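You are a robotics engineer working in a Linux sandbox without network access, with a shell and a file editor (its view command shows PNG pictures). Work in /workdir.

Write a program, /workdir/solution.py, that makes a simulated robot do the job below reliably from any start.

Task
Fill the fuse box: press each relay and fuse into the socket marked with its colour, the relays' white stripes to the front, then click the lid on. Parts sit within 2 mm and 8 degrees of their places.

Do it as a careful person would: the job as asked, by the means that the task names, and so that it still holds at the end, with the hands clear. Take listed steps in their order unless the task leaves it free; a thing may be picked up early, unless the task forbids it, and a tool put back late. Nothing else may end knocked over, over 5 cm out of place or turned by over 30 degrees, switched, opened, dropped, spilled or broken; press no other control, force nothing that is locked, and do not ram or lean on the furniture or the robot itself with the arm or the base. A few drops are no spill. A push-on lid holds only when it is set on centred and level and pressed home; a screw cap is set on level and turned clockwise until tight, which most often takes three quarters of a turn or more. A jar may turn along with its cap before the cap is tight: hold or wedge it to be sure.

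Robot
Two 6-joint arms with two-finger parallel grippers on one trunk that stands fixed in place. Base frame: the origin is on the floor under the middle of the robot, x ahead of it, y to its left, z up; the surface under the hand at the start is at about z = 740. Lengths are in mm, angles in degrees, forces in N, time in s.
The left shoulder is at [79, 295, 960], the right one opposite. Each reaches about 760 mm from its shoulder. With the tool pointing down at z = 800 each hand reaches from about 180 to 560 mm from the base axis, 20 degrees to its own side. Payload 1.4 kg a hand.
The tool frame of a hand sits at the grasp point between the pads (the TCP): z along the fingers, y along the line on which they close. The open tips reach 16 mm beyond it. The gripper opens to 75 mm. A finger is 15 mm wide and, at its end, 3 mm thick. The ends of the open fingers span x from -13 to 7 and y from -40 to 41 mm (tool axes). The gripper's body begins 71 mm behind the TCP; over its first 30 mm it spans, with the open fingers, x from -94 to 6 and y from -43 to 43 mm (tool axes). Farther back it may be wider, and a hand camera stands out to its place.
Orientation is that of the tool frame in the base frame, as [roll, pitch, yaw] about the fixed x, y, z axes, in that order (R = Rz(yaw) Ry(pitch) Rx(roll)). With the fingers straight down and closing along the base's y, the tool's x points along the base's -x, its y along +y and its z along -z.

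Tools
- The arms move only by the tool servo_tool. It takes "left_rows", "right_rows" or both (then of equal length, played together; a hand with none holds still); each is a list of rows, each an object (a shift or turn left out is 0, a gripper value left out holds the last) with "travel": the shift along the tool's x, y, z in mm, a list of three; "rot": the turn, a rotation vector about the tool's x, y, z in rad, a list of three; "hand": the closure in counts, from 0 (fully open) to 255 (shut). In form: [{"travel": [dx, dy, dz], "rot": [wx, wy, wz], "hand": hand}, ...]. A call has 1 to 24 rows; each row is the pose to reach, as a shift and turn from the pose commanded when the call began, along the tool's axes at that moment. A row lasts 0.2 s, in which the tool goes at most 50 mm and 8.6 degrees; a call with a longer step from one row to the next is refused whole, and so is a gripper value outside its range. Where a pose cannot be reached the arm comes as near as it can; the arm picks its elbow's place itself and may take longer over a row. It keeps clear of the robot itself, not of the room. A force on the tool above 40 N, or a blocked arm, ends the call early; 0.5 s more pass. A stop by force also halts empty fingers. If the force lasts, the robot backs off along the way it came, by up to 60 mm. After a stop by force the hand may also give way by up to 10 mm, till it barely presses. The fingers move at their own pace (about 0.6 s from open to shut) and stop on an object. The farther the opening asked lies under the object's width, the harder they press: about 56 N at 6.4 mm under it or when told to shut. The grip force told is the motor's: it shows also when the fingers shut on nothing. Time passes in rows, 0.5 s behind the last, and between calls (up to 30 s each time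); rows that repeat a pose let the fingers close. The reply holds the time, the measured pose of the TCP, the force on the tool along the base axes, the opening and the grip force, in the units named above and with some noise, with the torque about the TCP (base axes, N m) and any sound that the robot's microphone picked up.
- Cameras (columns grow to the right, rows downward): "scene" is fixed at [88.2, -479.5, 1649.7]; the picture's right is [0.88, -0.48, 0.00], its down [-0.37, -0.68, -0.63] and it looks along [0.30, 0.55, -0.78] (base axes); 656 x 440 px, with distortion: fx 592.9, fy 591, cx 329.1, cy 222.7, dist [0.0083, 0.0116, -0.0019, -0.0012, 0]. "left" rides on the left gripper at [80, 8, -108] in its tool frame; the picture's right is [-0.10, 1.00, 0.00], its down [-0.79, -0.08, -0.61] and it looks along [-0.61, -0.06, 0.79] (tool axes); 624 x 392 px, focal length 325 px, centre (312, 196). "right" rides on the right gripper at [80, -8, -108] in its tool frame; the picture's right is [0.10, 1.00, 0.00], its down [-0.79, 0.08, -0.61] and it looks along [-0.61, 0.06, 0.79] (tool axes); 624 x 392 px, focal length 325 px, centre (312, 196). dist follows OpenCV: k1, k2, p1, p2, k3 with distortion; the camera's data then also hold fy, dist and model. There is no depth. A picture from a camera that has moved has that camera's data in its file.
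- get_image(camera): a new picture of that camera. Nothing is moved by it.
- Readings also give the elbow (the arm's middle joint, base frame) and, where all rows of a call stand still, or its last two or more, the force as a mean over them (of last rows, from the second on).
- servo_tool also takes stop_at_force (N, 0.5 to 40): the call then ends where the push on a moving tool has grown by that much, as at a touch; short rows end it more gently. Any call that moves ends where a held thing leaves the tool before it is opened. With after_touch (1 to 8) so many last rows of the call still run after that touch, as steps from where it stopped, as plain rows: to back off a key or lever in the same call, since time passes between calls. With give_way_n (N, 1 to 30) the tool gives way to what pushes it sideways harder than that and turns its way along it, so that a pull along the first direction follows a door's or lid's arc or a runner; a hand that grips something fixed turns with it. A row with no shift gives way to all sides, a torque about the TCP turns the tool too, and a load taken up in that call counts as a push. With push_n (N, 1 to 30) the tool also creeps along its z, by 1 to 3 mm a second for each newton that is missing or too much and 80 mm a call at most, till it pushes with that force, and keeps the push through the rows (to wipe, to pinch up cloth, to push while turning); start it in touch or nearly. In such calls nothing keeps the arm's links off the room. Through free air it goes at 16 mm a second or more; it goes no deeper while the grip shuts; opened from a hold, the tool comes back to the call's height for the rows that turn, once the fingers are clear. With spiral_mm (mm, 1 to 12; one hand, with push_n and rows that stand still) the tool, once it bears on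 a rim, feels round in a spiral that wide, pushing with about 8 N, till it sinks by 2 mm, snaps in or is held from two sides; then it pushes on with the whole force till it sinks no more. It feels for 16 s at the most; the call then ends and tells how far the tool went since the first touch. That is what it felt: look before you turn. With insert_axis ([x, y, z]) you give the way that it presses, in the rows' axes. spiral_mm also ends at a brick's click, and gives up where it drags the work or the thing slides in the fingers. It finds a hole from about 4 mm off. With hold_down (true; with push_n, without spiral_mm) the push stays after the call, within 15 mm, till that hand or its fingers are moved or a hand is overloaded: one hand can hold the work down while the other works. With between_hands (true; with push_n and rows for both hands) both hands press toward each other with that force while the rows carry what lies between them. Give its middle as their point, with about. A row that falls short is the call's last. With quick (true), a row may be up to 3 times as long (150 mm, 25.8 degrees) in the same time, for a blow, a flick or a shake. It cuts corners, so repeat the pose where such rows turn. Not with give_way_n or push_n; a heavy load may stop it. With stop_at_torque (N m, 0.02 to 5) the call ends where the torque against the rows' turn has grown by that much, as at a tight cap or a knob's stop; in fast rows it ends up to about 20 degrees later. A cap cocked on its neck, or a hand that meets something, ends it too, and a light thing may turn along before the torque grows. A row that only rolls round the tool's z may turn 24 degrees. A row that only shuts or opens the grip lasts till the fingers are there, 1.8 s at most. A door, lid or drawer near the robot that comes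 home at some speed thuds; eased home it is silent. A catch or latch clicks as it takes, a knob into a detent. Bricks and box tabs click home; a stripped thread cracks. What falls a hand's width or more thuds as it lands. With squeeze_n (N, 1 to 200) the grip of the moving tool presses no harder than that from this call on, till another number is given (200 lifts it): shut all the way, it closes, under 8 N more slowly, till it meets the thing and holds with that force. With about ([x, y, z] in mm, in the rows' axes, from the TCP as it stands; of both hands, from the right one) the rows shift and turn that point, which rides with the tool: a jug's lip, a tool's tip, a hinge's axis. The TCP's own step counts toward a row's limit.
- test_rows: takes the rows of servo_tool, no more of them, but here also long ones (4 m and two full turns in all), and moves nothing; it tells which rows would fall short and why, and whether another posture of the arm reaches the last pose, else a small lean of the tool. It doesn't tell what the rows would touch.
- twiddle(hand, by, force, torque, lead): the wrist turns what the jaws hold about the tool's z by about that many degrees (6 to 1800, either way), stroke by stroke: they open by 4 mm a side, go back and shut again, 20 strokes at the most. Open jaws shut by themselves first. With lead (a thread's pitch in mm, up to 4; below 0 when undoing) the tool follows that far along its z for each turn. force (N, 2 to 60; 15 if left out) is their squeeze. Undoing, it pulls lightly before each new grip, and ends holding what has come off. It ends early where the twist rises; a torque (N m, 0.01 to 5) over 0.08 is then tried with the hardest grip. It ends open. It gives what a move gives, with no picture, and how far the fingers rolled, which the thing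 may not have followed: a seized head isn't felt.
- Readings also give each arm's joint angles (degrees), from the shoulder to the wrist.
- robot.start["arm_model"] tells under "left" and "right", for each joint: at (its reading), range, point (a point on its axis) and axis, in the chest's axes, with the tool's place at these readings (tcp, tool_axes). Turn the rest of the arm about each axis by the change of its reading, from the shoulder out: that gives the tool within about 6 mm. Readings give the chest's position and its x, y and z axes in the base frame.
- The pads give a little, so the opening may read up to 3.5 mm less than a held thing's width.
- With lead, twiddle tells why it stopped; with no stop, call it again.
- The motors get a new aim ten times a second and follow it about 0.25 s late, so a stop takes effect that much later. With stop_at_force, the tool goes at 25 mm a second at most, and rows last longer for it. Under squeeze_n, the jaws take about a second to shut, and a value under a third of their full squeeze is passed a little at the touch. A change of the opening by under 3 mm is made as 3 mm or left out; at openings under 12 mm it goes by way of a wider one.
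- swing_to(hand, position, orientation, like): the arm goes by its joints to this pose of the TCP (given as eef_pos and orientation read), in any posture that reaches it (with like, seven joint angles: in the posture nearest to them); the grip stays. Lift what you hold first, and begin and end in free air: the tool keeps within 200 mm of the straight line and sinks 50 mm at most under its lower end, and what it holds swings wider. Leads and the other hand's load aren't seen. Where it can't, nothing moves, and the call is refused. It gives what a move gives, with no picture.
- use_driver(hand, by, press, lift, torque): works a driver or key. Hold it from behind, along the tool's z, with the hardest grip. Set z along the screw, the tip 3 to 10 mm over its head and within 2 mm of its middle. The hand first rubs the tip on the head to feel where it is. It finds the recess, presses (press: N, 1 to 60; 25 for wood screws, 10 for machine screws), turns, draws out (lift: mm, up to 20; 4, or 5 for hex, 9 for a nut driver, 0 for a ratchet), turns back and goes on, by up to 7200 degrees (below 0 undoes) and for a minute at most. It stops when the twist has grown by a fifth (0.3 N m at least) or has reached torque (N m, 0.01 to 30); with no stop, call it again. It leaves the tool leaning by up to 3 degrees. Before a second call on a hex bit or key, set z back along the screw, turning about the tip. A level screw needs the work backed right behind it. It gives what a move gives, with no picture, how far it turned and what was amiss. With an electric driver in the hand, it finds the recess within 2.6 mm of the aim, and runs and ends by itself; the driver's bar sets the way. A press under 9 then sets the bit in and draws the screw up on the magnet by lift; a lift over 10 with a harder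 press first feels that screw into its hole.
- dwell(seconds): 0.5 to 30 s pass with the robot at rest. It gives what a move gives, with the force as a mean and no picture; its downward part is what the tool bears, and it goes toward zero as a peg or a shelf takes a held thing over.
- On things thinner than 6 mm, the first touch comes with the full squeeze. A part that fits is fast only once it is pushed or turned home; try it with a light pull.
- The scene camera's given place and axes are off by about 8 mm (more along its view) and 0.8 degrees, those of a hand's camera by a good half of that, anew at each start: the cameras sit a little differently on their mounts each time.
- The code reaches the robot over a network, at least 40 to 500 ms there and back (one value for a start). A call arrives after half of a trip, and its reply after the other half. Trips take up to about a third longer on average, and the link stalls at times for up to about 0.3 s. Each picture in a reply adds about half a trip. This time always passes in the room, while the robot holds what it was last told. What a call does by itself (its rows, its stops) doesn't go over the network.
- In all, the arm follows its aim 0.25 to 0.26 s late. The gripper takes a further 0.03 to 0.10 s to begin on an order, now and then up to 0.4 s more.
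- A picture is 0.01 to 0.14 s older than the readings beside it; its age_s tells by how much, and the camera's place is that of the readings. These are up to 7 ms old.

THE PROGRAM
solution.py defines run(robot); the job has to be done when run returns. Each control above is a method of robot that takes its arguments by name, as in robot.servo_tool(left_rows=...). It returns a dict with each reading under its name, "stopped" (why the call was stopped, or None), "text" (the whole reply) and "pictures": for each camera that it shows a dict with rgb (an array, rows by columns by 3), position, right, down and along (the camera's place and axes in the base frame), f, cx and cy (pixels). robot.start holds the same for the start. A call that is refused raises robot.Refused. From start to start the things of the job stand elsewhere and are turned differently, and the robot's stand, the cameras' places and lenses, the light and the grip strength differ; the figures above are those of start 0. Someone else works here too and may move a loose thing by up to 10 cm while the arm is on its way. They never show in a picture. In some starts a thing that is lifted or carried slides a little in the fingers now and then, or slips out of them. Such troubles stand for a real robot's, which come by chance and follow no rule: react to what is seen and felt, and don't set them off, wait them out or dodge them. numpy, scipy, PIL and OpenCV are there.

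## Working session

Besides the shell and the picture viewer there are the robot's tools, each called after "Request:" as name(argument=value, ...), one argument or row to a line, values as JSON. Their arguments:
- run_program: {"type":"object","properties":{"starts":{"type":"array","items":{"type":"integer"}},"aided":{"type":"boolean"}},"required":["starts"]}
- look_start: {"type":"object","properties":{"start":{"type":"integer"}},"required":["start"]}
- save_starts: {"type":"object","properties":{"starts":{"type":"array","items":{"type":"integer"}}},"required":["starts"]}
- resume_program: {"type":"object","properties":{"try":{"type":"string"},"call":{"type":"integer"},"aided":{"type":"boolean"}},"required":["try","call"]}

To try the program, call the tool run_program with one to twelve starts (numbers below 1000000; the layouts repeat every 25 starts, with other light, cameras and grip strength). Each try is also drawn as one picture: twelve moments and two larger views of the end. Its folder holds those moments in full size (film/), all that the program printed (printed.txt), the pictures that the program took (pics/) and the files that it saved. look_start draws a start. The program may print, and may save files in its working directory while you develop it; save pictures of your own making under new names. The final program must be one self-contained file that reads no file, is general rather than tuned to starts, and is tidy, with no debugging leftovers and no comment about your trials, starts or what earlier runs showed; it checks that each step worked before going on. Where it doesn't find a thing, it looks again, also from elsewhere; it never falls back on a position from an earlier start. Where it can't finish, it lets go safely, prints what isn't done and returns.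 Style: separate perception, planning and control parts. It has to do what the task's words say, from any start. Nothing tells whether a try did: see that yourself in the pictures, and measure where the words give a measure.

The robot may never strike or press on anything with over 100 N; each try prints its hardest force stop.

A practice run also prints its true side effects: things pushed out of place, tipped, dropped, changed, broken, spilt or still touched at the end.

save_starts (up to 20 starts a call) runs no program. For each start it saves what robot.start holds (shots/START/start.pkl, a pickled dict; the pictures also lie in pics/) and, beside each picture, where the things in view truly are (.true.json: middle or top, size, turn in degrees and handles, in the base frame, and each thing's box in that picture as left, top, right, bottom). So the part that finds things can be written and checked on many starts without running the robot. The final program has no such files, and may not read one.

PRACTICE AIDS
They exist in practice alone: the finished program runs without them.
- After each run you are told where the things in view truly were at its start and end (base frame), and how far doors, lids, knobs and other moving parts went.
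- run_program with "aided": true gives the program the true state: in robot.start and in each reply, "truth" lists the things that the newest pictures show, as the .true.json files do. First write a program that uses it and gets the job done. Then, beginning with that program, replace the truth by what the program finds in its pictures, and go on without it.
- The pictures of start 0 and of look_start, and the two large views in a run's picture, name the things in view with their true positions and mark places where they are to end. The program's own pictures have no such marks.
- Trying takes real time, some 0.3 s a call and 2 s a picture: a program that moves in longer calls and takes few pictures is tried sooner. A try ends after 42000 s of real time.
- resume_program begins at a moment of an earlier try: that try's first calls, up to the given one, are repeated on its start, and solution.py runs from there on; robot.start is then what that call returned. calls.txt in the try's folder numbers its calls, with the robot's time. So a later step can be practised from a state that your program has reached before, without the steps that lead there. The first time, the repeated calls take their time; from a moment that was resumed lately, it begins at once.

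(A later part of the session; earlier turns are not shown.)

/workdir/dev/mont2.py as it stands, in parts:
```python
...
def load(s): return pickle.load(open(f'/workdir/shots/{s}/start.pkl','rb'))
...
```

```bash
cd /workdir; cat src/m_arm.py dev/mk.sh dev/x0.py dev/x1h.py dev/x3.py dev/lib.py
```

```text
# ======================================================================================
# Control: one arm with its gripper and camera
# ======================================================================================

WRIST = np.array([-44.0, 0.0, -186.0])
POINTING_DOWN = np.diag([-1.0, 1.0, -1.0])
FULL_GAP = 75.0


def hand_pose(place, yaw, lean):
    """The tool with its fingers down, leaning forward by lean, and its camera toward the front."""
    return pose(place, turn_about(Z * yaw) @ turn_about(-Y * lean) @ POINTING_DOWN)


def between(first, second, share):
    shift, turn = difference(first, second)
    return pose(first[:3, 3] + share * shift, turn_about(share * turn) @ first[:3, :3])


class Linkage:
    """The arm's joints, to tell which poses it reaches."""
    JOINTS = [0, 1, 3, 4, 5, 6]

    def __init__(self, start, side):
        model, chest = start["arm_model"][side], np.array(start["chest position"])
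        self.rest, self.limits = np.array(model["at"])[self.JOINTS], np.array(model["range"])[self.JOINTS]
        self.points, self.axes = np.array(model["point"])[self.JOINTS] + chest, unit(np.array(model["axis"])[self.JOINTS])
        self.tool = pose(model["tcp"] + chest, Rotation.from_matrix(np.array(model["tool_axes"]).T).as_matrix())

    def forward(self, angles):
        """The tool's pose and how it changes with each joint."""
        chain, points, axes = np.eye(4), [], []
        turns = turn_about(self.axes * (angles - self.rest)[:, None])
        for point, axis, turn in zip(self.points, self.axes, turns):
            points.append(apply(chain, point))
            axes.append(chain[:3, :3] @ axis)
            chain = chain @ pose(point - turn @ point, turn)
        tool = chain @ self.tool
        return tool, np.c_[np.radians(np.cross(axes, tool[:3, 3] - points)), axes].T

    def angles(self, goal):
        """Joint angles that reach a pose, or None."""
        angles, scale = self.rest.copy(), np.array([1, 1, 1, 3, 3, 3])
        for _ in range(30):
            tool, jacobian = self.forward(angles)
            error, jacobian = np.concatenate(difference(tool, goal)) * scale, jacobian * scale[:, None]
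            if np.linalg.norm(error) < 0.05:
                return angles
            change = np.linalg.solve(jacobian.T @ jacobian + 0.01 * np.eye(6), jacobian.T @ error)
            angles += change * min(1, 25 / np.abs(change).max())
        return None

    def margin(self, goal):
        """Degrees left to the nearest joint limit at a pose; below 0 where it isn't reached."""
        angles = self.angles(goal)
        return -90.0 if angles is None else min((angles - self.limits[:, 0]).min(), (self.limits[:, 1] - angles).min())


class Arm:
    """Poses here are believed ones: the readings, turned about the wrist by the sag seen in pictures."""

    def __init__(self, robot, side):
        self.robot, self.side = robot, side
        self.linkage = Linkage(robot.start, side)
        self.sag = np.zeros(3)
        self.take(robot.start)
        picture = robot.start["pictures"][side]
        self.balance = colour_balance(picture)
        view = View(picture, self.balance)
        self.mount = inverse(fit_fingers(view, inverse(self.read) @ view.told, self.gap).seen)

    def take(self, reply):
        self.reply = reply
        turn = Rotation.from_euler("xyz", reply[self.side + "_orientation"], degrees=True).as_matrix()
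        self.read = pose(reply[self.side + "_eef_pos"], turn)
        self.gap, self.force = reply[self.side + "_finger_gap"], np.array(reply[self.side + "_ft_force"])

    def heading(self, tool):
        """The turn about the vertical from the base's x to the arm's plane."""
        out = apply(tool, WRIST) - self.linkage.points[0]
        return turn_about(Z * np.degrees(np.arctan2(out[1], out[0])))

    def sagged(self, tool, sign):
        wrist, turn = apply(tool, WRIST), turn_about(sign * self.heading(tool) @ self.sag)
        return pose(wrist - turn @ wrist, turn) @ tool

    @property
    def tool(self):
        return self.sagged(self.read, 1)

    @property
    def camera(self):
        return self.tool @ self.mount

    def margin(self, goal):
        return self.linkage.margin(self.sagged(goal, -1))

    def level_by(self, seen):
        """Learn the sag from the seen pose of a thing that is known to be level."""
        for _ in range(2):
            up = (self.camera @ seen)[:3, 2]
            self.sag += self.heading(self.read).T @ np.degrees(np.cross(up, Z))

    def look(self):
        view = View(self.robot.get_image(camera=self.side)["pictures"][self.side], self.balance)
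        cover_hand(view, self.mount, self.gap)
        return view

    def play(self, poses, gap=None, **options):
        """Go through read poses, a row each; the command keeps its lead over the readings."""
        for first in range(0, len(poses), 24):
            steps = [inverse(poses[first - 1] if first else self.read) @ row for row in poses[first:first + 24]]
            rows = [{"travel": step[:3, 3].tolist(), "rot": np.radians(turn_vector(step)).tolist()} for step in steps]
            if gap is not None:
                for row in rows:
                    row["hand"] = int(round(np.clip(254 * (1 - gap / FULL_GAP), 0, 255))) if gap else 255
            self.take(self.robot.servo_tool(**{self.side + "_rows": rows}, **options))
            if self.reply["stopped"]:
                break
        return self.reply

    def move(self, *goals, pace=35.0, gap=None, settle=1, **options):
        """Go in straight lines through the goals, at most pace mm a row, and ease into the last."""
        corners = [self.read] + [self.sagged(goal, -1) for goal in goals]
        lengths = [max(np.linalg.norm(shift) / pace, np.linalg.norm(turn) / 6.5, 1e-6)
                   for shift, turn in map(difference, corners, corners[1:])]
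        marks = np.r_[0, np.cumsum(lengths)]
        count = int(np.ceil(marks[-1])) + 2
        speeds = np.minimum(np.minimum(0.5 * np.arange(1, count + 1), 0.25 * 2.0 ** np.arange(count)[::-1]), 1)
        poses = []
        for way in np.cumsum(speeds) / speeds.sum() * marks[-1]:
            leg = min(np.searchsorted(marks, way), len(lengths)) - 1
            poses.append(between(corners[leg], corners[leg + 1], (way - marks[leg]) / lengths[leg]))
        return self.play(poses + poses[-1:] * settle, gap, **options)

    def grip(self, gap, **options):
        return self.play([self.read] * 2, gap, **options)


#!/bin/bash
cd /workdir; cat src/[a-y]_*.py "$@" > solution.py; python -m py_compile solution.py
# ---- dev helpers
import pickle, time
np.set_printoptions(suppress=True,precision=2,linewidth=200)
LOG=[]
class Rec:
    def __init__(s,robot): s.r=robot; s.start=robot.start; s.Refused=robot.Refused; s.last=robot.start; s.truth=robot.start.get('truth'); s.n=0
    def __getattr__(s,name):
        def call(**kw):
            r=getattr(s.r,name)(**kw); s.n+=1
            LOG.append(dict(name=name,kw=kw,r=r,last=s.last,n=s.n))
            if name=='get_image': s.truth=r.get('truth')
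            elif name!='test_rows': s.last=r
            return r
        return call
def save(): pickle.dump(LOG,open('log.pkl','wb'))
def tru(robot,name,near):
    c=[t for t in robot.truth if name in t['name']]
    return min(c,key=lambda t:np.linalg.norm(np.array(t['centre'])-near)) if c else None
def P6(T): return np.r_[T[:3,3],turn_vector(T)]
def show(a,tag=''):
    r=a.reply; snd=[l for l in r['text'].split('\n') if 'ound' in l or 'click' in l or 'reach' in l or 'touch' in l]
    print(f'[{a.robot.n}] {tag} t={r["time_s"]:.1f} p',a.read[:3,3],'F',a.force,'gap',a.gap,r[a.side+'_grip_force'],'stop',r['stopped'],snd)
COL={Relay:['grey','grey','black','purple','black'],Fuse:['yellow','yellow','green','green','orange','orange','red','blue']}
def holder_shape(kind,skip=()):
    P=holder_pieces(kind)
    for i,((x,y),c) in enumerate(zip(HOLDER_SLOTS[kind],COL[kind])):
        if i not in skip: P+=placed(kind.pieces(c),pose((x,y,0)))
    return P
def see(a,P,guess,span=0,v=None):
    v=v or a.look()
    f=locate(v,a.camera,P,guess,span,np.arange(-42,43,7)) if span else align(v,P,inverse(a.camera)@guess,(14,14,14),(8,8,8,2,2,2))
    assert f.support>.6,f.support
    a.level_by(f.seen); W=a.camera@f.seen
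    print('   see',P6(W),'sup %.2f'%f.support,f.count,'sag',a.sag)
    return W,v
def inhand(a,v,kind,colour,guess):
    cover_hand(v,a.mount,kind.width+1,pads=False)
    f=align(v,kind.pieces(colour),inverse(a.mount)@guess,(6,0,6),(1.5,1,1.5,1,3,1),enough=.8)
    G=a.mount@f.seen
    print('   inhand vs guess',P6(inverse(guess)@G),'sup %.2f'%f.support,f.count,'sd',np.sqrt(np.diag(np.linalg.inv(f.information))))
    cover_hand(v,a.mount,a.gap)
    for b in kind.pieces(colour)[:1]: v.cover(apply(f.seen,np.r_[b.corners(),b.corners()*(.8,.8,1)-Z*12]))
    return G
def show(a,tag=''):
    r=a.reply; x=[l for l in r['text'].split('\n') if not l.startswith(('left_','right_','chest','time_s','left joints','right joints','stops so'))]
    print(f'[{a.robot.n}] {tag} t={r["time_s"]:.1f} p',a.read[:3,3],'F',a.force,'gap',a.gap,x)
def pick(a,kind,H,slot,done,lean):
    colour=COL[kind][slot]
    grasp=hand_pose((0,0,kind.height-(5 if kind is Relay else 2)),0,lean)
    at=lambda: H@pose((*HOLDER_SLOTS[kind][slot],0))@grasp
    a.move(shifted(a.tool,Z*30),shifted(at(),Z*70),gap=kind.width+16); show(a)
    H,v=see(a,holder_shape(kind,done),H)
    a.move(shifted(at(),Z*28)); show(a)
    H,v=see(a,holder_shape(kind,done),H)
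    a.move(at(),pace=12); show(a,'down')
    G=inverse(a.tool)@H@pose((*HOLDER_SLOTS[kind][slot],0))
    a.grip(0); show(a,'shut')
    G[1,3]=0
    a.move(shifted(a.tool,Z*25),pace=8); show(a,'up'); done.append(slot)
    v=a.look(); G=inhand(a,v,kind,colour,G)
    return H,G
def trials(a,kind,box,H,slots,socks,lean,bsag,offs):
    robot=a.robot; done=[]; P=box_pieces(); hsag=a.sag.copy()
    for n,(slot,sock) in enumerate(zip(slots,socks)):
        colour=COL[kind][slot]; a.sag=hsag
        H,G=pick(a,kind,H,slot,done,lean); hsag=a.sag.copy(); a.sag=bsag; G0=G
        piv=pose((-12 if kind is Fuse else -10,0,-12))
        def S(depth,dx=0,dy=0,tilt=0): return box@pose((SOCKETS[kind][sock][0]+dx,SOCKETS[kind][sock][1]+dy,12-depth))@piv@pose(turn=turn_about(-Y*tilt))@inverse(piv)@inverse(G)
        def rel(v=None):
            v=a.look(); g=inhand(a,v,kind,colour,G0); f=align(v,P,inverse(a.camera)@box,(14,14,14),(8,8,8,2,2,2))
            return P6(inverse(f.seen@pose((*SOCKETS[kind][sock],0)))@inverse(a.mount)@G)
        a.move(shifted(a.tool,Z*40),S(-60),S(-30)); show(a)
        v=a.look(); G=inhand(a,v,kind,colour,G0); box,v=see(a,P,box,v=v)
        T=6
        for (dx,dy,wig) in offs[n]:
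            a.move(S(-20,2.5+dx,dy,T),S(-9,2.5+dx,dy,T),pace=8); v=a.look(); G=inhand(a,v,kind,colour,G0); box,v=see(a,P,box,v=v); bsag=a.sag.copy()
            x=2.5+dx
            path=[S(d,x,dy,T) for d in (-9,-6,-3,0,2,3.5)]
            path+=[S(4,x,dy+w*wig,T) for w in (.6,0,-.6,-1,0,1,1,0)]
            path+=[S(4.5,x-1.5,dy,T),S(5,x-3,dy,T),S(5.5,x-4.5,dy,T),S(6,x-4,dy,T*.7),S(6,x-3,dy,T*.35),S(6,x-2.5,dy,0),S(6,x-2.5,dy,0)]
            a.play([a.sagged(p,-1) for p in path]); show(a); r=rel(); print('RESULT',kind.name,(dx,dy,wig),'IN' if r[2]<9.5 else 'out',r,tru(robot,kind.name,a.tool[:3,3])['centre'])
            last=r
            if (dx,dy,wig)!=offs[n][-1]: a.move(shifted(a.tool,Z*14),pace=5)
        if last[2]>9.5: print('not in'); a.move(shifted(a.tool,Z*40)); return
        if n==0:
            a.grip(kind.width+14); show(a,'released'); a.move(shifted(a.tool,Z*30),pace=10); v=a.look(); print(tru(robot,kind.name,a.tool[:3,3]))
            a.move(S(6),pace=10); a.grip(0); show(a,'again'); a.move(shifted(a.tool,Z*3),pace=6); show(a); print(rel())
        for k in range(6):
            a.play([shifted(a.read,-Z*d) for d in (1.5,3,4.5,6,6)]); show(a,'press')
            if a.reply.get('heard'): break
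        print(rel())
        a.move(shifted(a.tool,Z*10),pace=8); show(a,'ease'); print(rel()); a.grip(kind.width+14); show(a,'open')
        a.move(shifted(a.tool,Z*45),pace=12); show(a); v=a.look(); print(tru(robot,kind.name,a.tool[:3,3]))
        P+=placed(kind.pieces(colour),pose((*SOCKETS[kind][sock],0)))
        box,v=see(a,P,box,v=v)
def run(robot):
    robot=Rec(robot)
    offs=[[(0,0,0),(0,0,2.5),(1.5,0,2.5),(-1.5,0,2.5),(0,1.5,2.5),(0,-1.5,2.5),(0,1.5,0),(0,-1.5,0),(0,.01,2.5)],[(0,0,0),(0,0,2.5),(0,2.5,3.5),(0,-2.5,3.5),(3,0,2.5),(-3,0,2.5),(0,.01,2.5)]]
    try:
        a=Arm(robot,'right'); kind=Fuse
        a.move(hand_pose((400,-20,930),0,10)); show(a)
        box,v=see(a,box_pieces(),level_pose((525,50,776),0),110); bsag=a.sag.copy()
        a.move(hand_pose((400,-200,930),0,0)); show(a)
        H,v=see(a,holder_shape(kind),level_pose((480,-200,760),0),200)
        trials(a,kind,box,H,(2,4),(7,6),24,bsag,offs)
        a.move(shifted(a.tool,Z*40),hand_pose((330,-330,950),0,0))
        a=Arm(robot,'left'); kind=Relay
        a.move(hand_pose((400,230,930),0,0)); show(a)
        box,v=see(a,box_pieces(),level_pose((525,50,776),0),110); bsag=a.sag.copy()
        a.move(hand_pose((400,330,930),0,0)); show(a)
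        H,v=see(a,holder_shape(kind),level_pose((420,300,760),0),200)
        trials(a,kind,box,H,(2,0),(1,0),18,bsag,offs)
    finally: save()
import glob, pickle, json, sys, time, os
for _f in sorted(glob.glob('/workdir/src/[a-y]_*.py')): exec(compile(open(_f).read(),_f,'exec'))
np.set_printoptions(suppress=True,precision=2,linewidth=200)
def start(s): return pickle.load(open(f'/workdir/shots/{s}/start.pkl','rb'))
def truth(s):
    d={}
    for c in ['scene','left','right']:
        for t in json.load(open(f'/workdir/shots/{s}/pics/000_{c}.true.json'))['things']: d[(t['name'],tuple(t['centre']))]=t
    return list(d.values())
def overlay(view,fits,sc=2,crop=None,gamma=1):
    im=(255*(np.clip(view.rgb,0,255)/255)**gamma).astype(np.uint8)[:,:,::-1].copy()
    im=cv2.resize(im,None,fx=sc,fy=sc,interpolation=cv2.INTER_CUBIC)
    cov=cv2.resize(view.covered,None,fx=sc,fy=sc,interpolation=cv2.INTER_NEAREST)
    cs,_=cv2.findContours(cov,cv2.RETR_LIST,cv2.CHAIN_APPROX_NONE); cv2.drawContours(im,cs,-1,(255,128,0),1)
    for f in fits:
        if f is None or not f.count: continue
        px=view.pixels(apply(f.seen,f.edges.points))
        for p,ok in zip(px,f.found):
            cv2.circle(im,tuple(np.round(((p+.5)*sc-.5)*16).astype(int).tolist()),int(16*max(.7,sc/4)),(0,255,0) if ok else (0,0,255),-1,cv2.LINE_AA,4)
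    if crop: im=im[crop[1]*sc:crop[3]*sc,crop[0]*sc:crop[2]*sc]
    return im
def montage(ims,cols,name='a',labels=None):
    h=max(i.shape[0] for i in ims); w=max(i.shape[1] for i in ims)
    ims=[np.pad(i,((0,h-i.shape[0]),(0,w-i.shape[1]),(0,0))) for i in ims]
    for i,l in zip(ims,labels or []): cv2.putText(i,str(l),(4,16),0,.55,(0,255,255),2)
    while len(ims)%cols: ims.append(np.zeros_like(ims[0]))
    cv2.imwrite(f'/workdir/view/{name}.png',np.vstack([np.hstack(ims[i:i+cols]) for i in range(0,len(ims),cols)]))
def readpose(r,side): return pose(r[side+'_eef_pos'],Rotation.from_euler('xyz',r[side+'_orientation'],degrees=True).as_matrix())
COL={Relay:['grey','grey','black','purple','black'],Fuse:['yellow','yellow','green','green','orange','orange','red','blue']}
def mounts(S):
    M={};B={}
    for side in ('left','right'):
        B[side]=colour_balance(S['pictures'][side])
        v=View(S['pictures'][side],B[side]); nom=inverse(readpose(S,side))@v.told
        M[side]=inverse(fit_fingers(v,nom,75).seen)
    return M,B
```

View /workdir/start0/pics/000_scene.png

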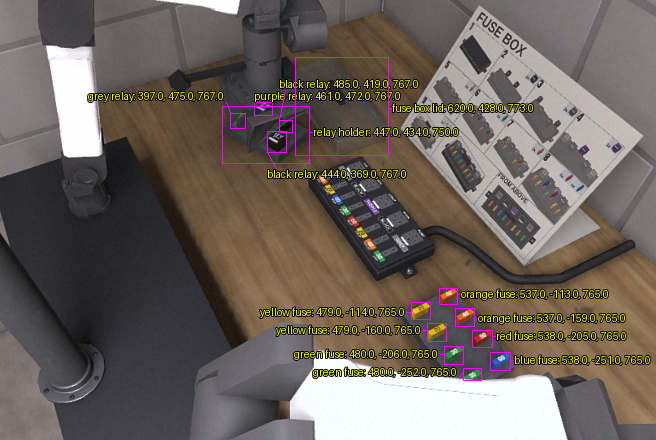

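```bash
cd /workdir; ls runs runs/*11*; cat shots/0/pics/000_scene.true.json | python -c "
import json,sys
d=json.load(sys.stdin)
for k,v in d.items():
    if k!='things': print(k,v)
for t in d['things']: print(t)"
```

```text
runs:
002_start1
004_start0
005_start0
006_start0
008_start0
009_start0
010_start0
011_start0

runs/011_start0:
calls.txt
film
film.png
log.pkl
pics
printed.txt
solution.py
time_s 0.0
{'name': 'grey relay', 'centre': [420.0, 422.0, 767.0], 'size': [28.0, 28.0, 38.0], 'yaw': -66.0, 'tilt': 0, 'foot_top_z': [748.0, 786.0]}
{'name': 'black relay', 'centre': [444.0, 369.0, 767.0], 'size': [28.0, 28.0, 38.0], 'yaw': -66.0, 'tilt': 0, 'foot_top_z': [748.0, 786.0], 'box': [267, 131, 286, 152]}
{'name': 'purple relay', 'centre': [461.0, 472.0, 767.0], 'size': [28.0, 28.0, 38.0], 'yaw': -66.0, 'tilt': 0, 'foot_top_z': [748.0, 786.0], 'box': [254, 102, 272, 115]}
{'name': 'black relay', 'centre': [485.0, 419.0, 767.0], 'size': [28.0, 28.0, 38.0], 'yaw': -66.0, 'tilt': 0, 'foot_top_z': [748.0, 786.0], 'box': [279, 120, 292, 132]}
{'name': 'grey relay', 'centre': [397.0, 475.0, 767.0], 'size': [28.0, 28.0, 38.0], 'yaw': -66.0, 'tilt': 0, 'foot_top_z': [748.0, 786.0], 'box': [230, 113, 245, 128]}
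{'name': 'orange fuse', 'centre': [537.0, -113.0, 765.0], 'size': [9.0, 30.0, 34.0], 'yaw': -89.0, 'tilt': 0, 'foot_top_z': [747.0, 782.0], 'box': [439, 288, 457, 304]}
{'name': 'yellow fuse', 'centre': [479.0, -114.0, 765.0], 'size': [9.0, 30.0, 34.0], 'yaw': -89.0, 'tilt': 0, 'foot_top_z': [747.0, 782.0], 'box': [411, 302, 430, 319]}
{'name': 'blue fuse', 'centre': [538.0, -251.0, 765.0], 'size': [9.0, 30.0, 34.0], 'yaw': -89.0, 'tilt': 0, 'foot_top_z': [747.0, 782.0], 'box': [490, 352, 510, 370]}
{'name': 'green fuse', 'centre': [480.0, -206.0, 765.0], 'size': [9.0, 30.0, 34.0], 'yaw': -89.0, 'tilt': 0, 'foot_top_z': [747.0, 782.0], 'box': [444, 346, 463, 364]}
{'name': 'red fuse', 'centre': [538.0, -205.0, 765.0], 'size': [9.0, 30.0, 34.0], 'yaw': -89.0, 'tilt': 0, 'foot_top_z': [747.0, 782.0], 'box': [472, 330, 492, 347]}
{'name': 'yellow fuse', 'centre': [479.0, -160.0, 765.0], 'size': [9.0, 30.0, 34.0], 'yaw': -89.0, 'tilt': 0, 'foot_top_z': [747.0, 782.0], 'box': [427, 323, 446, 341]}
{'name': 'orange fuse', 'centre': [537.0, -159.0, 765.0], 'size': [9.0, 30.0, 34.0], 'yaw': -89.0, 'tilt': 0, 'foot_top_z': [747.0, 782.0], 'box': [455, 308, 474, 326]}
{'name': 'green fuse', 'centre': [480.0, -252.0, 765.0], 'size': [9.0, 30.0, 34.0], 'yaw': -89.0, 'tilt': 0, 'foot_top_z': [747.0, 782.0], 'box': [463, 368, 481, 380]}
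{'name': 'fuse box lid', 'centre': [620.0, 428.0, 773.0], 'size': [266.0, 126.0, 66.0], 'yaw': -93.0, 'tilt': 0, 'foot_top_z': [740.0, 806.0], 'box': [295, 57, 388, 155]}
{'name': 'relay holder', 'centre': [447.0, 434.0, 750.0], 'size': [160.0, 104.0, 20.0], 'yaw': -66.0, 'tilt': 0, 'foot_top_z': [740.0, 760.0], 'box': [222, 106, 309, 163]}
{'name': 'scrap tray', 'centre': [405.0, -670.0, 754.0], 'size': [130.0, 100.0, 28.0], 'yaw': -90.0, 'tilt': 0, 'foot_top_z': [740.0, 768.0]}
```

```bash
cd /workdir; grep -v "^   " runs/011_start0/printed.txt | cut -c1-220 | head -150
```

```text
[1]  t=4.2 p [399.4 -19.6 928.5] F [3.9 3.  1.7] gap 75.0 []
[3]  t=8.1 p [ 407.1 -201.1  929.7] F [3.2 1.3 0.1] gap 75.0 []
[5]  t=12.0 p [ 477.2 -205.9  853.4] F [-0.4  0.5  1.6] gap 25.1 []
[7]  t=14.5 p [ 481.8 -206.2  809.5] F [-3.5 -0.3  1.1] gap 25.1 []
[9] down t=17.2 p [ 481.6 -203.9  781.7] F [-4.4 -1.6  1.7] gap 25.1 []
[10] shut t=18.8 p [ 482.  -203.9  781.3] F [-2.9 -0.6  1.2] gap 7.8 []
[11] up t=21.0 p [ 483.  -202.4  804.7] F [-1.5 -0.5 -2.2] gap 7.8 []
[13]  t=24.9 p [498.9  15.6 844. ] F [-5.3 -3.9 -0.5] gap 7.8 []
[17]  t=33.6 p [498.3  20.3 809.5] F [-6.6 -4.9 -0.5] gap 7.8 []
RESULT fuse (0, 0, 0) IN [ 1.17 -0.19  9.26 -0.16 -0.92  0.17] [498.0, 13.0, 791.0]
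[22]  t=44.6 p [499.4  21.5 811.7] F [1.2 2.5 6.2] gap 7.8 []
RESULT fuse (0, 0, 2.5) out [ 2.85  1.16 11.76 -0.11 -1.37  0.11] [500.0, 15.0, 793.0]
[27]  t=55.5 p [499.9  20.1 811.3] F [-6.8 -4.6  5.2] gap 7.8 []
RESULT fuse (1.5, 0, 2.5) out [ 3.75 -0.27 11.54 -0.5  -1.15  0.25] [500.0, 13.0, 793.0]
[32]  t=66.2 p [497.4  20.7 808.2] F [-5.5 -4.6  0.9] gap 7.8 []
RESULT fuse (-1.5, 0, 2.5) IN [ 1.1  -0.1   7.48 -0.48 -1.44 -0.08] [498.0, 13.0, 789.0]
[37]  t=77.0 p [499.2  22.6 811.7] F [-5.6 -4.6  5. ] gap 7.8 []
RESULT fuse (0, 1.5, 2.5) out [ 2.83  2.35 11.74  0.15 -1.4   0.17] [500.0, 16.0, 793.0]
[42]  t=87.9 p [498.1  19.8 807.6] F [-7.1 -4.7  1.3] gap 7.8 []
RESULT fuse (0, -1.5, 2.5) IN [ 1.24 -0.22  7.15  0.03 -0.77  0.2 ] [498.0, 13.0, 789.0]
[47]  t=98.7 p [499.3  23.2 812.3] F [-5.9 -5.5  2.3] gap 7.8 []
RESULT fuse (0, 1.5, 0) out [ 3.05  2.7  11.81  0.1  -1.39  0.05] [500.0, 16.0, 793.0]
[52]  t=109.4 p [498.   20.1 808.5] F [-5.7 -4.4  1. ] gap 7.8 []
RESULT fuse (0, -1.5, 0) IN [ 1.3  -0.19  7.94  0.06 -0.69  0.11] [498.0, 13.0, 790.0]
[57]  t=120.0 p [497.8  20.6 809.2] F [-6.1 -5.8  0.8] gap 7.8 []
RESULT fuse (0, 0.01, 2.5) IN [ 1.2  -0.13  8.32 -0.53 -0.73  0.18] [498.0, 13.0, 790.0]
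[59] released t=122.1 p [498.1  21.4 809. ] F [-0.5  0.1  0.7] gap 22.9 []
{'name': 'green fuse', 'centre': [498.0, 13.0, 790.0], 'size': [9.0, 30.0, 34.0], 'yaw': -90.0, 'tilt': 1, 'foot_top_z': [773.0, 807.0]}
[63] again t=128.6 p [496.   20.4 809.6] F [4.8 3.6 1.2] gap 7.8 []
[64]  t=130.3 p [495.9  20.3 810.2] F [ 1.6  2.1 -2.1] gap 7.8 []
[-1.28 -0.17  8.36  0.11 -0.06  0.11]
[66] press t=132.8 p [495.8  20.1 808. ] F [5.4 3.8 5. ] gap 7.8 []
[67] press t=134.7 p [495.5  20.1 805.1] F [1.6 3.1 7.7] gap 7.8 []
[68] press t=136.6 p [495.2  20.  802.7] F [ 1.2  1.2 14.1] gap 7.8 []
[69] press t=138.5 p [494.8  20.2 801. ] F [-4.3 -2.7 16.7] gap 7.8 []
[70] press t=140.4 p [495.2  19.5 796.3] F [-1.  -0.3 21.4] gap 7.8 ['heard: snap']
[-1.29 -0.22 -0.79  0.36 -0.63  0.11]
[72] ease t=143.3 p [495.5  20.  798.2] F [-7.1 -5.   7.8] gap 7.8 []
[-1.24 -0.21 -0.82  0.17 -0.38  0.13]
[74] open t=145.5 p [496.4  21.2 797.3] F [-4.9 -3.9  6.3] gap 22.9 []
[75]  t=147.7 p [496.7  20.  834.4] F [ 0.  -0.2 -1.7] gap 22.9 []
{'name': 'green fuse', 'centre': [498.0, 13.0, 781.0], 'size': [9.0, 30.0, 34.0], 'yaw': -90.0, 'tilt': 1, 'foot_top_z': [764.0, 798.0]}
[77]  t=150.8 p [ 540.2 -110.   852.1] F [4.7 1.4 0.3] gap 25.7 []
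[79]  t=153.3 p [ 537.8 -108.7  815.4] F [ 0.8 -0.7  1.8] gap 25.7 []
[81] down t=156.0 p [ 537.2 -106.5  783.3] F [ 0.  -0.2  2.7] gap 25.7 []
[82] shut t=157.5 p [ 537.4 -106.   782.9] F [-4.9 -3.2  1.8] gap 7.8 []
[83] up t=159.8 p [ 537.1 -106.4  803.5] F [ 2.6  1.3 -0.8] gap 7.8 []
[85]  t=163.3 p [498.2  48.9 844.2] F [-5.9 -5.3 -1.4] gap 7.8 []
[89]  t=171.8 p [500.7  53.2 812.7] F [-7.  -5.3  2.9] gap 7.8 []
RESULT fuse (0, 0, 0) out [ 3.28  1.89 12.88  0.57 -1.67 -0.06] [501.0, 46.0, 793.0]
[94]  t=182.4 p [498.6  54.4 813.8] F [-6.4 -5.4  2.1] gap 7.8 []
RESULT fuse (0, 0, 2.5) out [ 2.33  3.63 12.25  0.44 -1.61  0.26] [500.0, 47.0, 793.0]
[99]  t=193.1 p [498.9  54.4 813.4] F [0.7 0.5 6.4] gap 7.8 []
RESULT fuse (0, 2.5, 3.5) out [ 2.62  2.96 12.21 -0.48 -1.28  0.16] [500.0, 47.0, 793.0]
[104]  t=203.7 p [498.2  49.3 812.6] F [-5.8 -6.2  6.1] gap 7.8 []
RESULT fuse (0, -2.5, 3.5) out [ 2.13 -1.7  12.13 -0.27 -1.55  0.2 ] [500.0, 42.0, 793.0]
[109]  t=214.5 p [501.1  52.3 812.7] F [-7.8 -6.7  3.5] gap 7.8 []
RESULT fuse (3, 0, 2.5) out [ 4.77  0.7  12.07 -0.3  -1.39  0.18] [502.0, 45.0, 793.0]
[114]  t=225.3 p [495.5  54.2 814. ] F [-6.5 -5.4  1.2] gap 7.8 []
RESULT fuse (-3, 0, 2.5) out [-1.11  3.52 12.15  0.2  -1.33 -0.07] [496.0, 47.0, 793.0]
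[119]  t=235.8 p [500.8  53.9 812.8] F [-9.8 -7.4  2.1] gap 7.8 []
RESULT fuse (0, 0.01, 2.5) out [ 3.23  2.6  12.86  0.12 -1.78  0.16] [501.0, 46.0, 793.0]
not in
[123]  t=244.8 p [400.5 229.2 929.9] F [-5.2  1.1 -1.5] gap 75.0 []
[125]  t=248.2 p [406.4 330.9 926.5] F [-2.8 -0.6 -1.2] gap 75.0 []
[127]  t=252.0 p [447.6 369.9 857.4] F [-0.6  0.5  1.5] gap 44.0 []
[129]  t=254.5 p [444.8 372.7 813.1] F [-0.4 -0.8  2. ] gap 44.0 []
[131] down t=257.2 p [444.  373.9 785.4] F [-1.7  1.3  1.1] gap 44.0 []
[132] shut t=258.9 p [444.7 373.8 784.8] F [-0.7  0.8  1.1] gap 27.0 []
[133] up t=261.2 p [444.3 373.4 807.4] F [ 1.9  0.3 -2.6] gap 27.0 []
[135]  t=265.0 p [550.6 163.7 843. ] F [-7.6  1.4 -1.3] gap 27.0 []
[139]  t=274.1 p [557.  164.4 815.4] F [-8.   2.1  5.9] gap 27.0 []
RESULT relay (0, 0, 0) out [ 1.47 -0.88 11.94  0.28 -0.94 -0.2 ] [554.0, 169.0, 795.0]
[144]  t=285.1 p [554.7 164.  813.6] F [-8.   2.3  0.8] gap 27.0 []
RESULT relay (0, 0, 2.5) IN [ 0.13 -0.2   8.46  1.   -0.71 -0.14] [552.0, 170.0, 792.0]
[149]  t=295.9 p [558.6 164.7 815.8] F [-7.   1.7  3.6] gap 27.0 []
RESULT relay (1.5, 0, 2.5) out [ 3.83 -0.27 11.1   0.7  -0.91  0.04] [556.0, 170.0, 795.0]
[154]  t=306.8 p [556.9 164.  816.2] F [-6.4  1.9  2.7] gap 27.0 []
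RESULT relay (-1.5, 0, 2.5) out [ 2.07 -1.04 11.64  0.44 -1.35  0.06] [554.0, 169.0, 795.0]
[159]  t=317.8 p [557.  165.4 815.3] F [-6.7  1.6  5.9] gap 27.0 []
RESULT relay (0, 1.5, 2.5) out [ 2.13  0.53 11.67  0.67 -1.3  -0.05] [555.0, 170.0, 795.0]
[164]  t=328.8 p [558.4 161.4 816.1] F [-7.5  2.8  3.7] gap 27.0 []
RESULT relay (0, -1.5, 2.5) out [ 4.32 -2.99 11.35  0.58 -1.69 -0.05] [556.0, 167.0, 795.0]
[169]  t=339.8 p [557.1 165.9 816. ] F [-7.2  1.3  2.8] gap 27.0 []
RESULT relay (0, 1.5, 0) out [ 2.62  0.12 11.23  0.3  -1.12 -0.08] [555.0, 170.0, 795.0]
[174]  t=350.7 p [558.3 162.1 816.3] F [-7.4  1.3  1.9] gap 27.0 []
RESULT relay (0, -1.5, 0) out [ 4.04 -2.64 11.3   0.64 -1.4   0.23] [556.0, 167.0, 795.0]
[179]  t=361.5 p [556.5 164.5 816. ] F [-6.3  1.5  3.2] gap 27.0 []
RESULT relay (0, 0.01, 2.5) out [ 2.15 -0.56 11.35  0.66 -1.6  -0.17] [554.0, 169.0, 795.0]
not in
```

```bash
cd /workdir; grep -v "^   " runs/009_start0/printed.txt | cut -c1-330 | head -120; ls runs/011_start0/pics | head -80
```

```text
[1]  t=2.2 p [400.4 230.  929.8] F [-4.   0.4 -0.8] gap 75.0 []
[3]  t=5.5 p [408.  331.6 928.7] F [1.7 1.2 1.4] gap 75.0 []
[5]  t=9.5 p [446.  368.2 854.2] F [-4.5 -1.6 -0.5] gap 44.0 []
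[7]  t=12.2 p [443.9 372.5 815.3] F [-1.2  0.5  1.4] gap 44.0 []
[9] down t=14.9 p [444.7 372.7 785.5] F [-0.8 -1.   1.4] gap 44.0 []
[10] shut t=16.4 p [444.8 373.1 785.2] F [2.5 0.9 1.7] gap 27.0 []
[11] up t=18.8 p [444.8 374.  808.5] F [ 1.6  0.  -3. ] gap 27.0 []
[13]  t=22.7 p [549.1 162.7 847.3] F [0.4 0.1 1.2] gap 27.0 []
  at [ 2.5   0.01 16.18  0.1  -0.13  0.07] tries 3
[20] try 2 0 t=33.4 p [556.4 166.2 812.5] F [ 4.7 -2.   7.8] gap 27.0 []
  at [ 0.88 -0.18 18.03 -0.27 -0.33  0.02] tries 4
[27] try -2 0 t=45.1 p [552.1 165.7 812.3] F [ 3.3 -2.3  9.3] gap 27.0 []
  at [ 0.24  2.25 15.08  0.18 -0.13  0.1 ] tries 2
[32] try 0 2 t=53.0 p [555.  169.3 812.3] F [-7.   1.4  6.1] gap 27.0 []
  at [ 0.36 -2.18 14.98  0.12 -0.13  0.06] tries 3
[38] try 0 -2 t=62.6 p [554.4 163.7 812.1] F [-0.4  0.1  2.3] gap 27.0 []
  at [ 6.1  -0.74 15.53 -0.   -0.33 -0.07] tries 4
[45] try 3.5 0 t=74.0 p [558.5 165.8 812.6] F [ 0.2 -0.3  7.2] gap 27.0 []
  at [ 0.22  3.69 14.42 -0.1   0.07  0.2 ] tries 2
[50] try 0 3.5 t=81.9 p [556.1 167.6 813.2] F [-5.4  1.4  1.7] gap 27.0 []
  at [ 0.46  0.02 17.7  -0.02 -0.03 -0.37] tries 1
[54] try 0 0 t=88.4 p [553.8 165.5 812.2] F [-6.   2.   6.5] gap 27.0 []
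[56] released t=90.3 p [553.1 165.7 809. ] F [-4.4  2.4  0.4] gap 41.9 []
{'name': 'black relay', 'centre': [552.0, 172.0, 795.0], 'size': [28.0, 28.0, 38.0], 'yaw': -90.0, 'tilt': 0, 'foot_top_z': [776.0, 814.0]}
[60] again t=96.5 p [555.6 165.5 813.4] F [ 3.5 -1.4  0.9] gap 27.0 []
[61]  t=98.6 p [555.6 166.2 824.7] F [-0.1  1.1 -2. ] gap 27.0 []
  at [ 0.11  0.55 15.79  0.   -0.02  0.21] tries 2
[65] spiral t=120.7 p [557.5 160.4 811.5] F [ 4.3  1.3 13.9] gap 27.0 ['the left tool went since the first touch: [0.9, -1.0, 0.2]']
{'name': 'black relay', 'centre': [555.0, 169.0, 795.0], 'size': [28.0, 28.0, 38.0], 'yaw': -90.0, 'tilt': 1, 'foot_top_z': [776.0, 814.0]}
[67] open t=123.0 p [556.7 156.5 810. ] F [-1.6  1.8  0.9] gap 42.2 []
[68]  t=125.3 p [557.1 155.7 853.9] F [-0.1  0.7 -1.3] gap 42.2 []
{'name': 'black relay', 'centre': [555.0, 170.0, 795.0], 'size': [28.0, 28.0, 38.0], 'yaw': -90.0, 'tilt': 0, 'foot_top_z': [776.0, 813.0]}
[70]  t=129.8 p [394.9 481.4 855.9] F [0.9 0.  0.8] gap 45.0 []
[72]  t=132.3 p [396.6 483.2 815.9] F [-0.3  0.4  2.2] gap 45.0 []
[74] down t=135.0 p [396.9 483.5 786.3] F [-0.7  0.   1.5] gap 45.0 []
[75] shut t=136.6 p [396.4 484.1 785.6] F [-3.5 -0.8  0.2] gap 27.0 []
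[76] up t=138.9 p [395.2 484.  807.8] F [ 0.1  0.2 -3. ] gap 27.0 []
[78]  t=143.2 p [554.5 214.3 849.1] F [-8.   1.   0.7] gap 27.0 []
  at [ 2.31 -2.51 15.32 -0.05  0.06  0.09] tries 1
[83] spiral t=166.7 p [556.1 212.6 810.7] F [ 0.8  2.  11.3] gap 27.0 ['the left tool went since the first touch: [0.4, -0.9, 0.1]']
{'name': 'grey relay', 'centre': [555.0, 219.0, 795.0], 'size': [28.0, 28.0, 38.0], 'yaw': -90.0, 'tilt': 2, 'foot_top_z': [775.0, 814.0]}
[85] open t=168.9 p [551.7 211.4 807.8] F [-1.2  1.   0.7] gap 41.9 []
[86]  t=171.2 p [551.5 210.7 849.5] F [-0.6  1.1 -2.2] gap 41.9 []
{'name': 'grey relay', 'centre': [556.0, 220.0, 795.0], 'size': [28.0, 28.0, 38.0], 'yaw': -90.0, 'tilt': 0, 'foot_top_z': [776.0, 813.0]}
[89]  t=179.9 p [399.3 -19.5 931.5] F [-4.9 -4.2 -2.3] gap 75.0 []
[91]  t=183.8 p [ 408.4 -202.6  928.4] F [4.3 1.8 1.4] gap 75.0 []
[93]  t=187.8 p [ 476.2 -204.8  853.8] F [-1.6 -1.3  0.9] gap 25.4 []
[95]  t=190.6 p [ 481.9 -204.1  810.5] F [-3.2 -0.2  1.3] gap 25.4 []
[97] down t=193.3 p [ 481.9 -203.8  782.2] F [0.5 0.4 2.4] gap 25.4 []
[98] shut t=194.8 p [ 481.5 -203.8  781.7] F [2.8 1.  2.7] gap 7.8 []
[99] up t=197.1 p [ 482.3 -203.6  804.8] F [-0.1  1.8 -3.3] gap 7.8 []
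[101]  t=201.0 p [496.1  16.1 848.9] F [-1.2 -1.   1.2] gap 7.8 []
  at [ 2.35 -0.02 12.13 -0.08  0.02 -0.16] tries 2
[107] try 2 0 t=209.5 p [497.8  21.6 812.6] F [1.8 2.2 4.8] gap 7.8 []
  at [ 0.89  2.85 19.16  0.4  -0.3  -0.24] tries 4
[114] try -2 0 t=221.3 p [494.5  21.9 810.6] F [-0.9 -0.6  4.9] gap 7.8 []
  at [ 1.25  2.42 16.28  0.25 -0.19 -0.05] tries 4
[121] try 0 2 t=232.7 p [495.4  24.  812.9] F [3.  2.3 7.6] gap 7.8 []
  at [-0.14 -1.78 15.27  0.28 -0.06  0.35] tries 4
[128] try 0 -2 t=243.9 p [495.5  20.6 813.4] F [ 0.2 -0.7  1.4] gap 7.8 []
  at [ 2.68 -0.35 13.86 -0.24  0.23 -0.06] tries 4
[135] try 3.5 0 t=255.2 p [498.7  21.7 812.9] F [-2.6 -2.1  3.4] gap 7.8 []
  at [-0.52  3.14 15.35 -0.    0.21 -0.11] tries 4
[142] try 0 3.5 t=266.5 p [495.7  24.9 812.7] F [-5.5 -4.3  5. ] gap 7.8 []
  at [ 0.04 -0.59 14.93  0.01  0.13 -0.01] tries 4
[149] try 0 0 t=277.8 p [495.2  23.1 812.9] F [-0.7 -0.6  6. ] gap 7.8 []
[151] released t=279.8 p [494.9  22.5 810.6] F [-4.8 -3.6  0.7] gap 22.9 []
{'name': 'green fuse', 'centre': [476.0, -65.0, 744.0], 'size': [9.0, 30.0, 34.0], 'yaw': -61.0, 'tilt': 90, 'foot_top_z': [740.0, 749.0]}
[155] again t=286.1 p [495.6  22.5 814.1] F [1.1 0.6 0.4] gap 0.0 []
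[156]  t=288.2 p [495.5  22.7 825. ] F [ 0.2  0.7 -1.7] gap 0.0 []
  at [-0.74 -0.07 13.99  0.08  0.03  0.12] tries 4
[162] spiral t=314.5 p [498.3  18.  797.5] F [-2.6  5.3 10.1] gap 0.0 ['the right tool went since the first touch: [0.5, -0.5, 0.1]']
{'name': 'green fuse', 'centre': [476.0, -65.0, 744.0], 'size': [9.0, 30.0, 34.0], 'yaw': -61.0, 'tilt': 90, 'foot_top_z': [740.0, 749.0]}
[164] open t=316.8 p [504.2  13.9 798.8] F [3.1 2.9 2.8] gap 22.9 []
[165]  t=319.1 p [504.4  12.  839.2] F [-0.3  0.1 -2.7] gap 22.9 []
{'name': 'green fuse', 'centre': [476.0, -65.0, 744.0], 'size': [9.0, 30.0, 34.0], 'yaw': -61.0, 'tilt': 90, 'foot_top_z': [740.0, 749.0]}
[167]  t=322.1 p [ 541.2 -114.5  854.6] F [6.1 3.2 0.1] gap 26.0 []
[169]  t=324.6 p [ 539.5 -109.3  815.6] F [2.1 0.1 1. ] gap 26.0 []
[171] down t=327.3 p [ 536.5 -104.8  783.7] F [ 1.  -0.5  1.6] gap 26.0 []
[172] shut t=328.8 p [ 536.4 -105.   783. ] F [2.1 0.9 1.8] gap 7.8 []
[173] up t=331.1 p [ 536.9 -104.3  805. ] F [ 0.7 -0.5 -2.7] gap 7.8 []
[175]  t=334.6 p [496.2  51.5 851. ] F [1.  1.3 0.9] gap 7.8 []
  at [ 2.94 -1.89 13.97 -0.16 -0.2  -0.09] tries 3
[182] spiral t=347.5 p [497.2  50.6 800. ] F [-4.6 -2.8  3.1] gap 7.8 ['the right tool went since the first touch: [-0.9, 0.4, -11.4]', 'heard: snap', 'stopped in row 2 (right hand): it sank and bears again, or is held from two sides; the commanded pose is now the measured one']
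{'name': 'orange fuse', 'centre': [498.0, 44.0, 781.0], 'size': [9.0, 30.0, 34.0], 'yaw': -90.0, 'tilt': 0, 'foot_top_z': [764.0, 798.0]}
[184] open t=349.7 p [497.6  50.3 800.4] F [-3.5 -3.1  0.7] gap 22.9 []
[185]  t=352.0 p [498.6  50.4 844.3] F [-3.6 -1.9 -0.2] gap 22.9 []
{'name': 'orange fuse', 'centre': [498.0, 44.0, 781.0], 'size': [9.0, 30.0, 34.0], 'yaw': -90.0, 'tilt': 0, 'foot_top_z': [764.0, 798.0]}
[187]  t=355.3 p [ 478.  -104.3  853.5] F [3.  2.2 0.6] gap 25.7 []
[189]  t=358.1 p [ 478.6 -109.4  815.1] F [-3.2 -1.3  0.2] gap 25.7 []
[191] down t=360.8 p [ 478.9 -108.1  784.6] F [0.1 0.5 2.3] gap 25.7 []
[192] shut t=362.3 p [ 478.9 -108.1  784.6] F [-0.7 -0.3  2. ] gap 7.8 []
[193] up t=364.5 p [ 479.2 -108.5  806. ] F [ 1.4  0.7 -1.1] gap 7.8 []
[195]  t=368.2 p [498.6  83.1 852.5] F [-6.3 -6.1  0.1] gap 7.8 []
  at [-3.16  1.48 12.56  0.06  0.02 -0.24] tries 2
[201] spiral t=392.5 p [496.3  81.6 815. ] F [3.  6.2 9.6] gap 7.8 ['the right tool went since the first touch: [1.2, -0.9, 0.3]']
{'name': 'yellow fuse', 'centre': [498.0, 76.0, 793.0], 'size': [9.0, 30.0, 34.0], 'yaw': -90.0, 'tilt': 4, 'foot_top_z': [776.0, 811.0]}
[203] open t=394.8 p [490.6  71.1 809.9] F [-5.  -4.4  0.7] gap 22.9 []
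[204]  t=397.1 p [489.2  70.9 852.2] F [5.5 6.2 0.5] gap 22.9 []
{'name': 'orange fuse', 'centre': [498.0, 44.0, 781.0], 'size': [9.0, 30.0, 34.0], 'yaw': -90.0, 'tilt': 0, 'foot_top_z': [764.0, 798.0]}
000_left.json
000_left.png
000_right.json
000_right.png
000_scene.json
000_scene.png
002_right.json
002_right.png
005_right.json
005_right.png
007_right.json
007_right.png
010_right.json
010_right.png
015_right.json
015_right.png
017_right.json
017_right.png
020_right.json
020_right.png
023_right.json
023_right.png
027_right.json
027_right.png
030_right.json
030_right.png
034_right.json
034_right.png
037_right.json
037_right.png
041_right.json
041_right.png
044_right.json
044_right.png
048_right.json
048_right.png
051_right.json
051_right.png
055_right.json
055_right.png
058_right.json
058_right.png
062_right.json
062_right.png
065_right.json
065_right.png
068_right.json
068_right.png
071_right.json
071_right.png
075_right.json
075_right.png
078_right.json
078_right.png
081_right.json
081_right.png
086_right.json
086_right.png
093_right.json
093_right.png
096_right.json
096_right.png
099_right.json
099_right.png
102_right.json
102_right.png
104_right.json
104_right.png
109_right.json
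109_right.png
111_right.json
111_right.png
113_right.json
113_right.png
116_right.json
116_right.png
119_right.json
119_right.png
122_right.json
122_right.png
```

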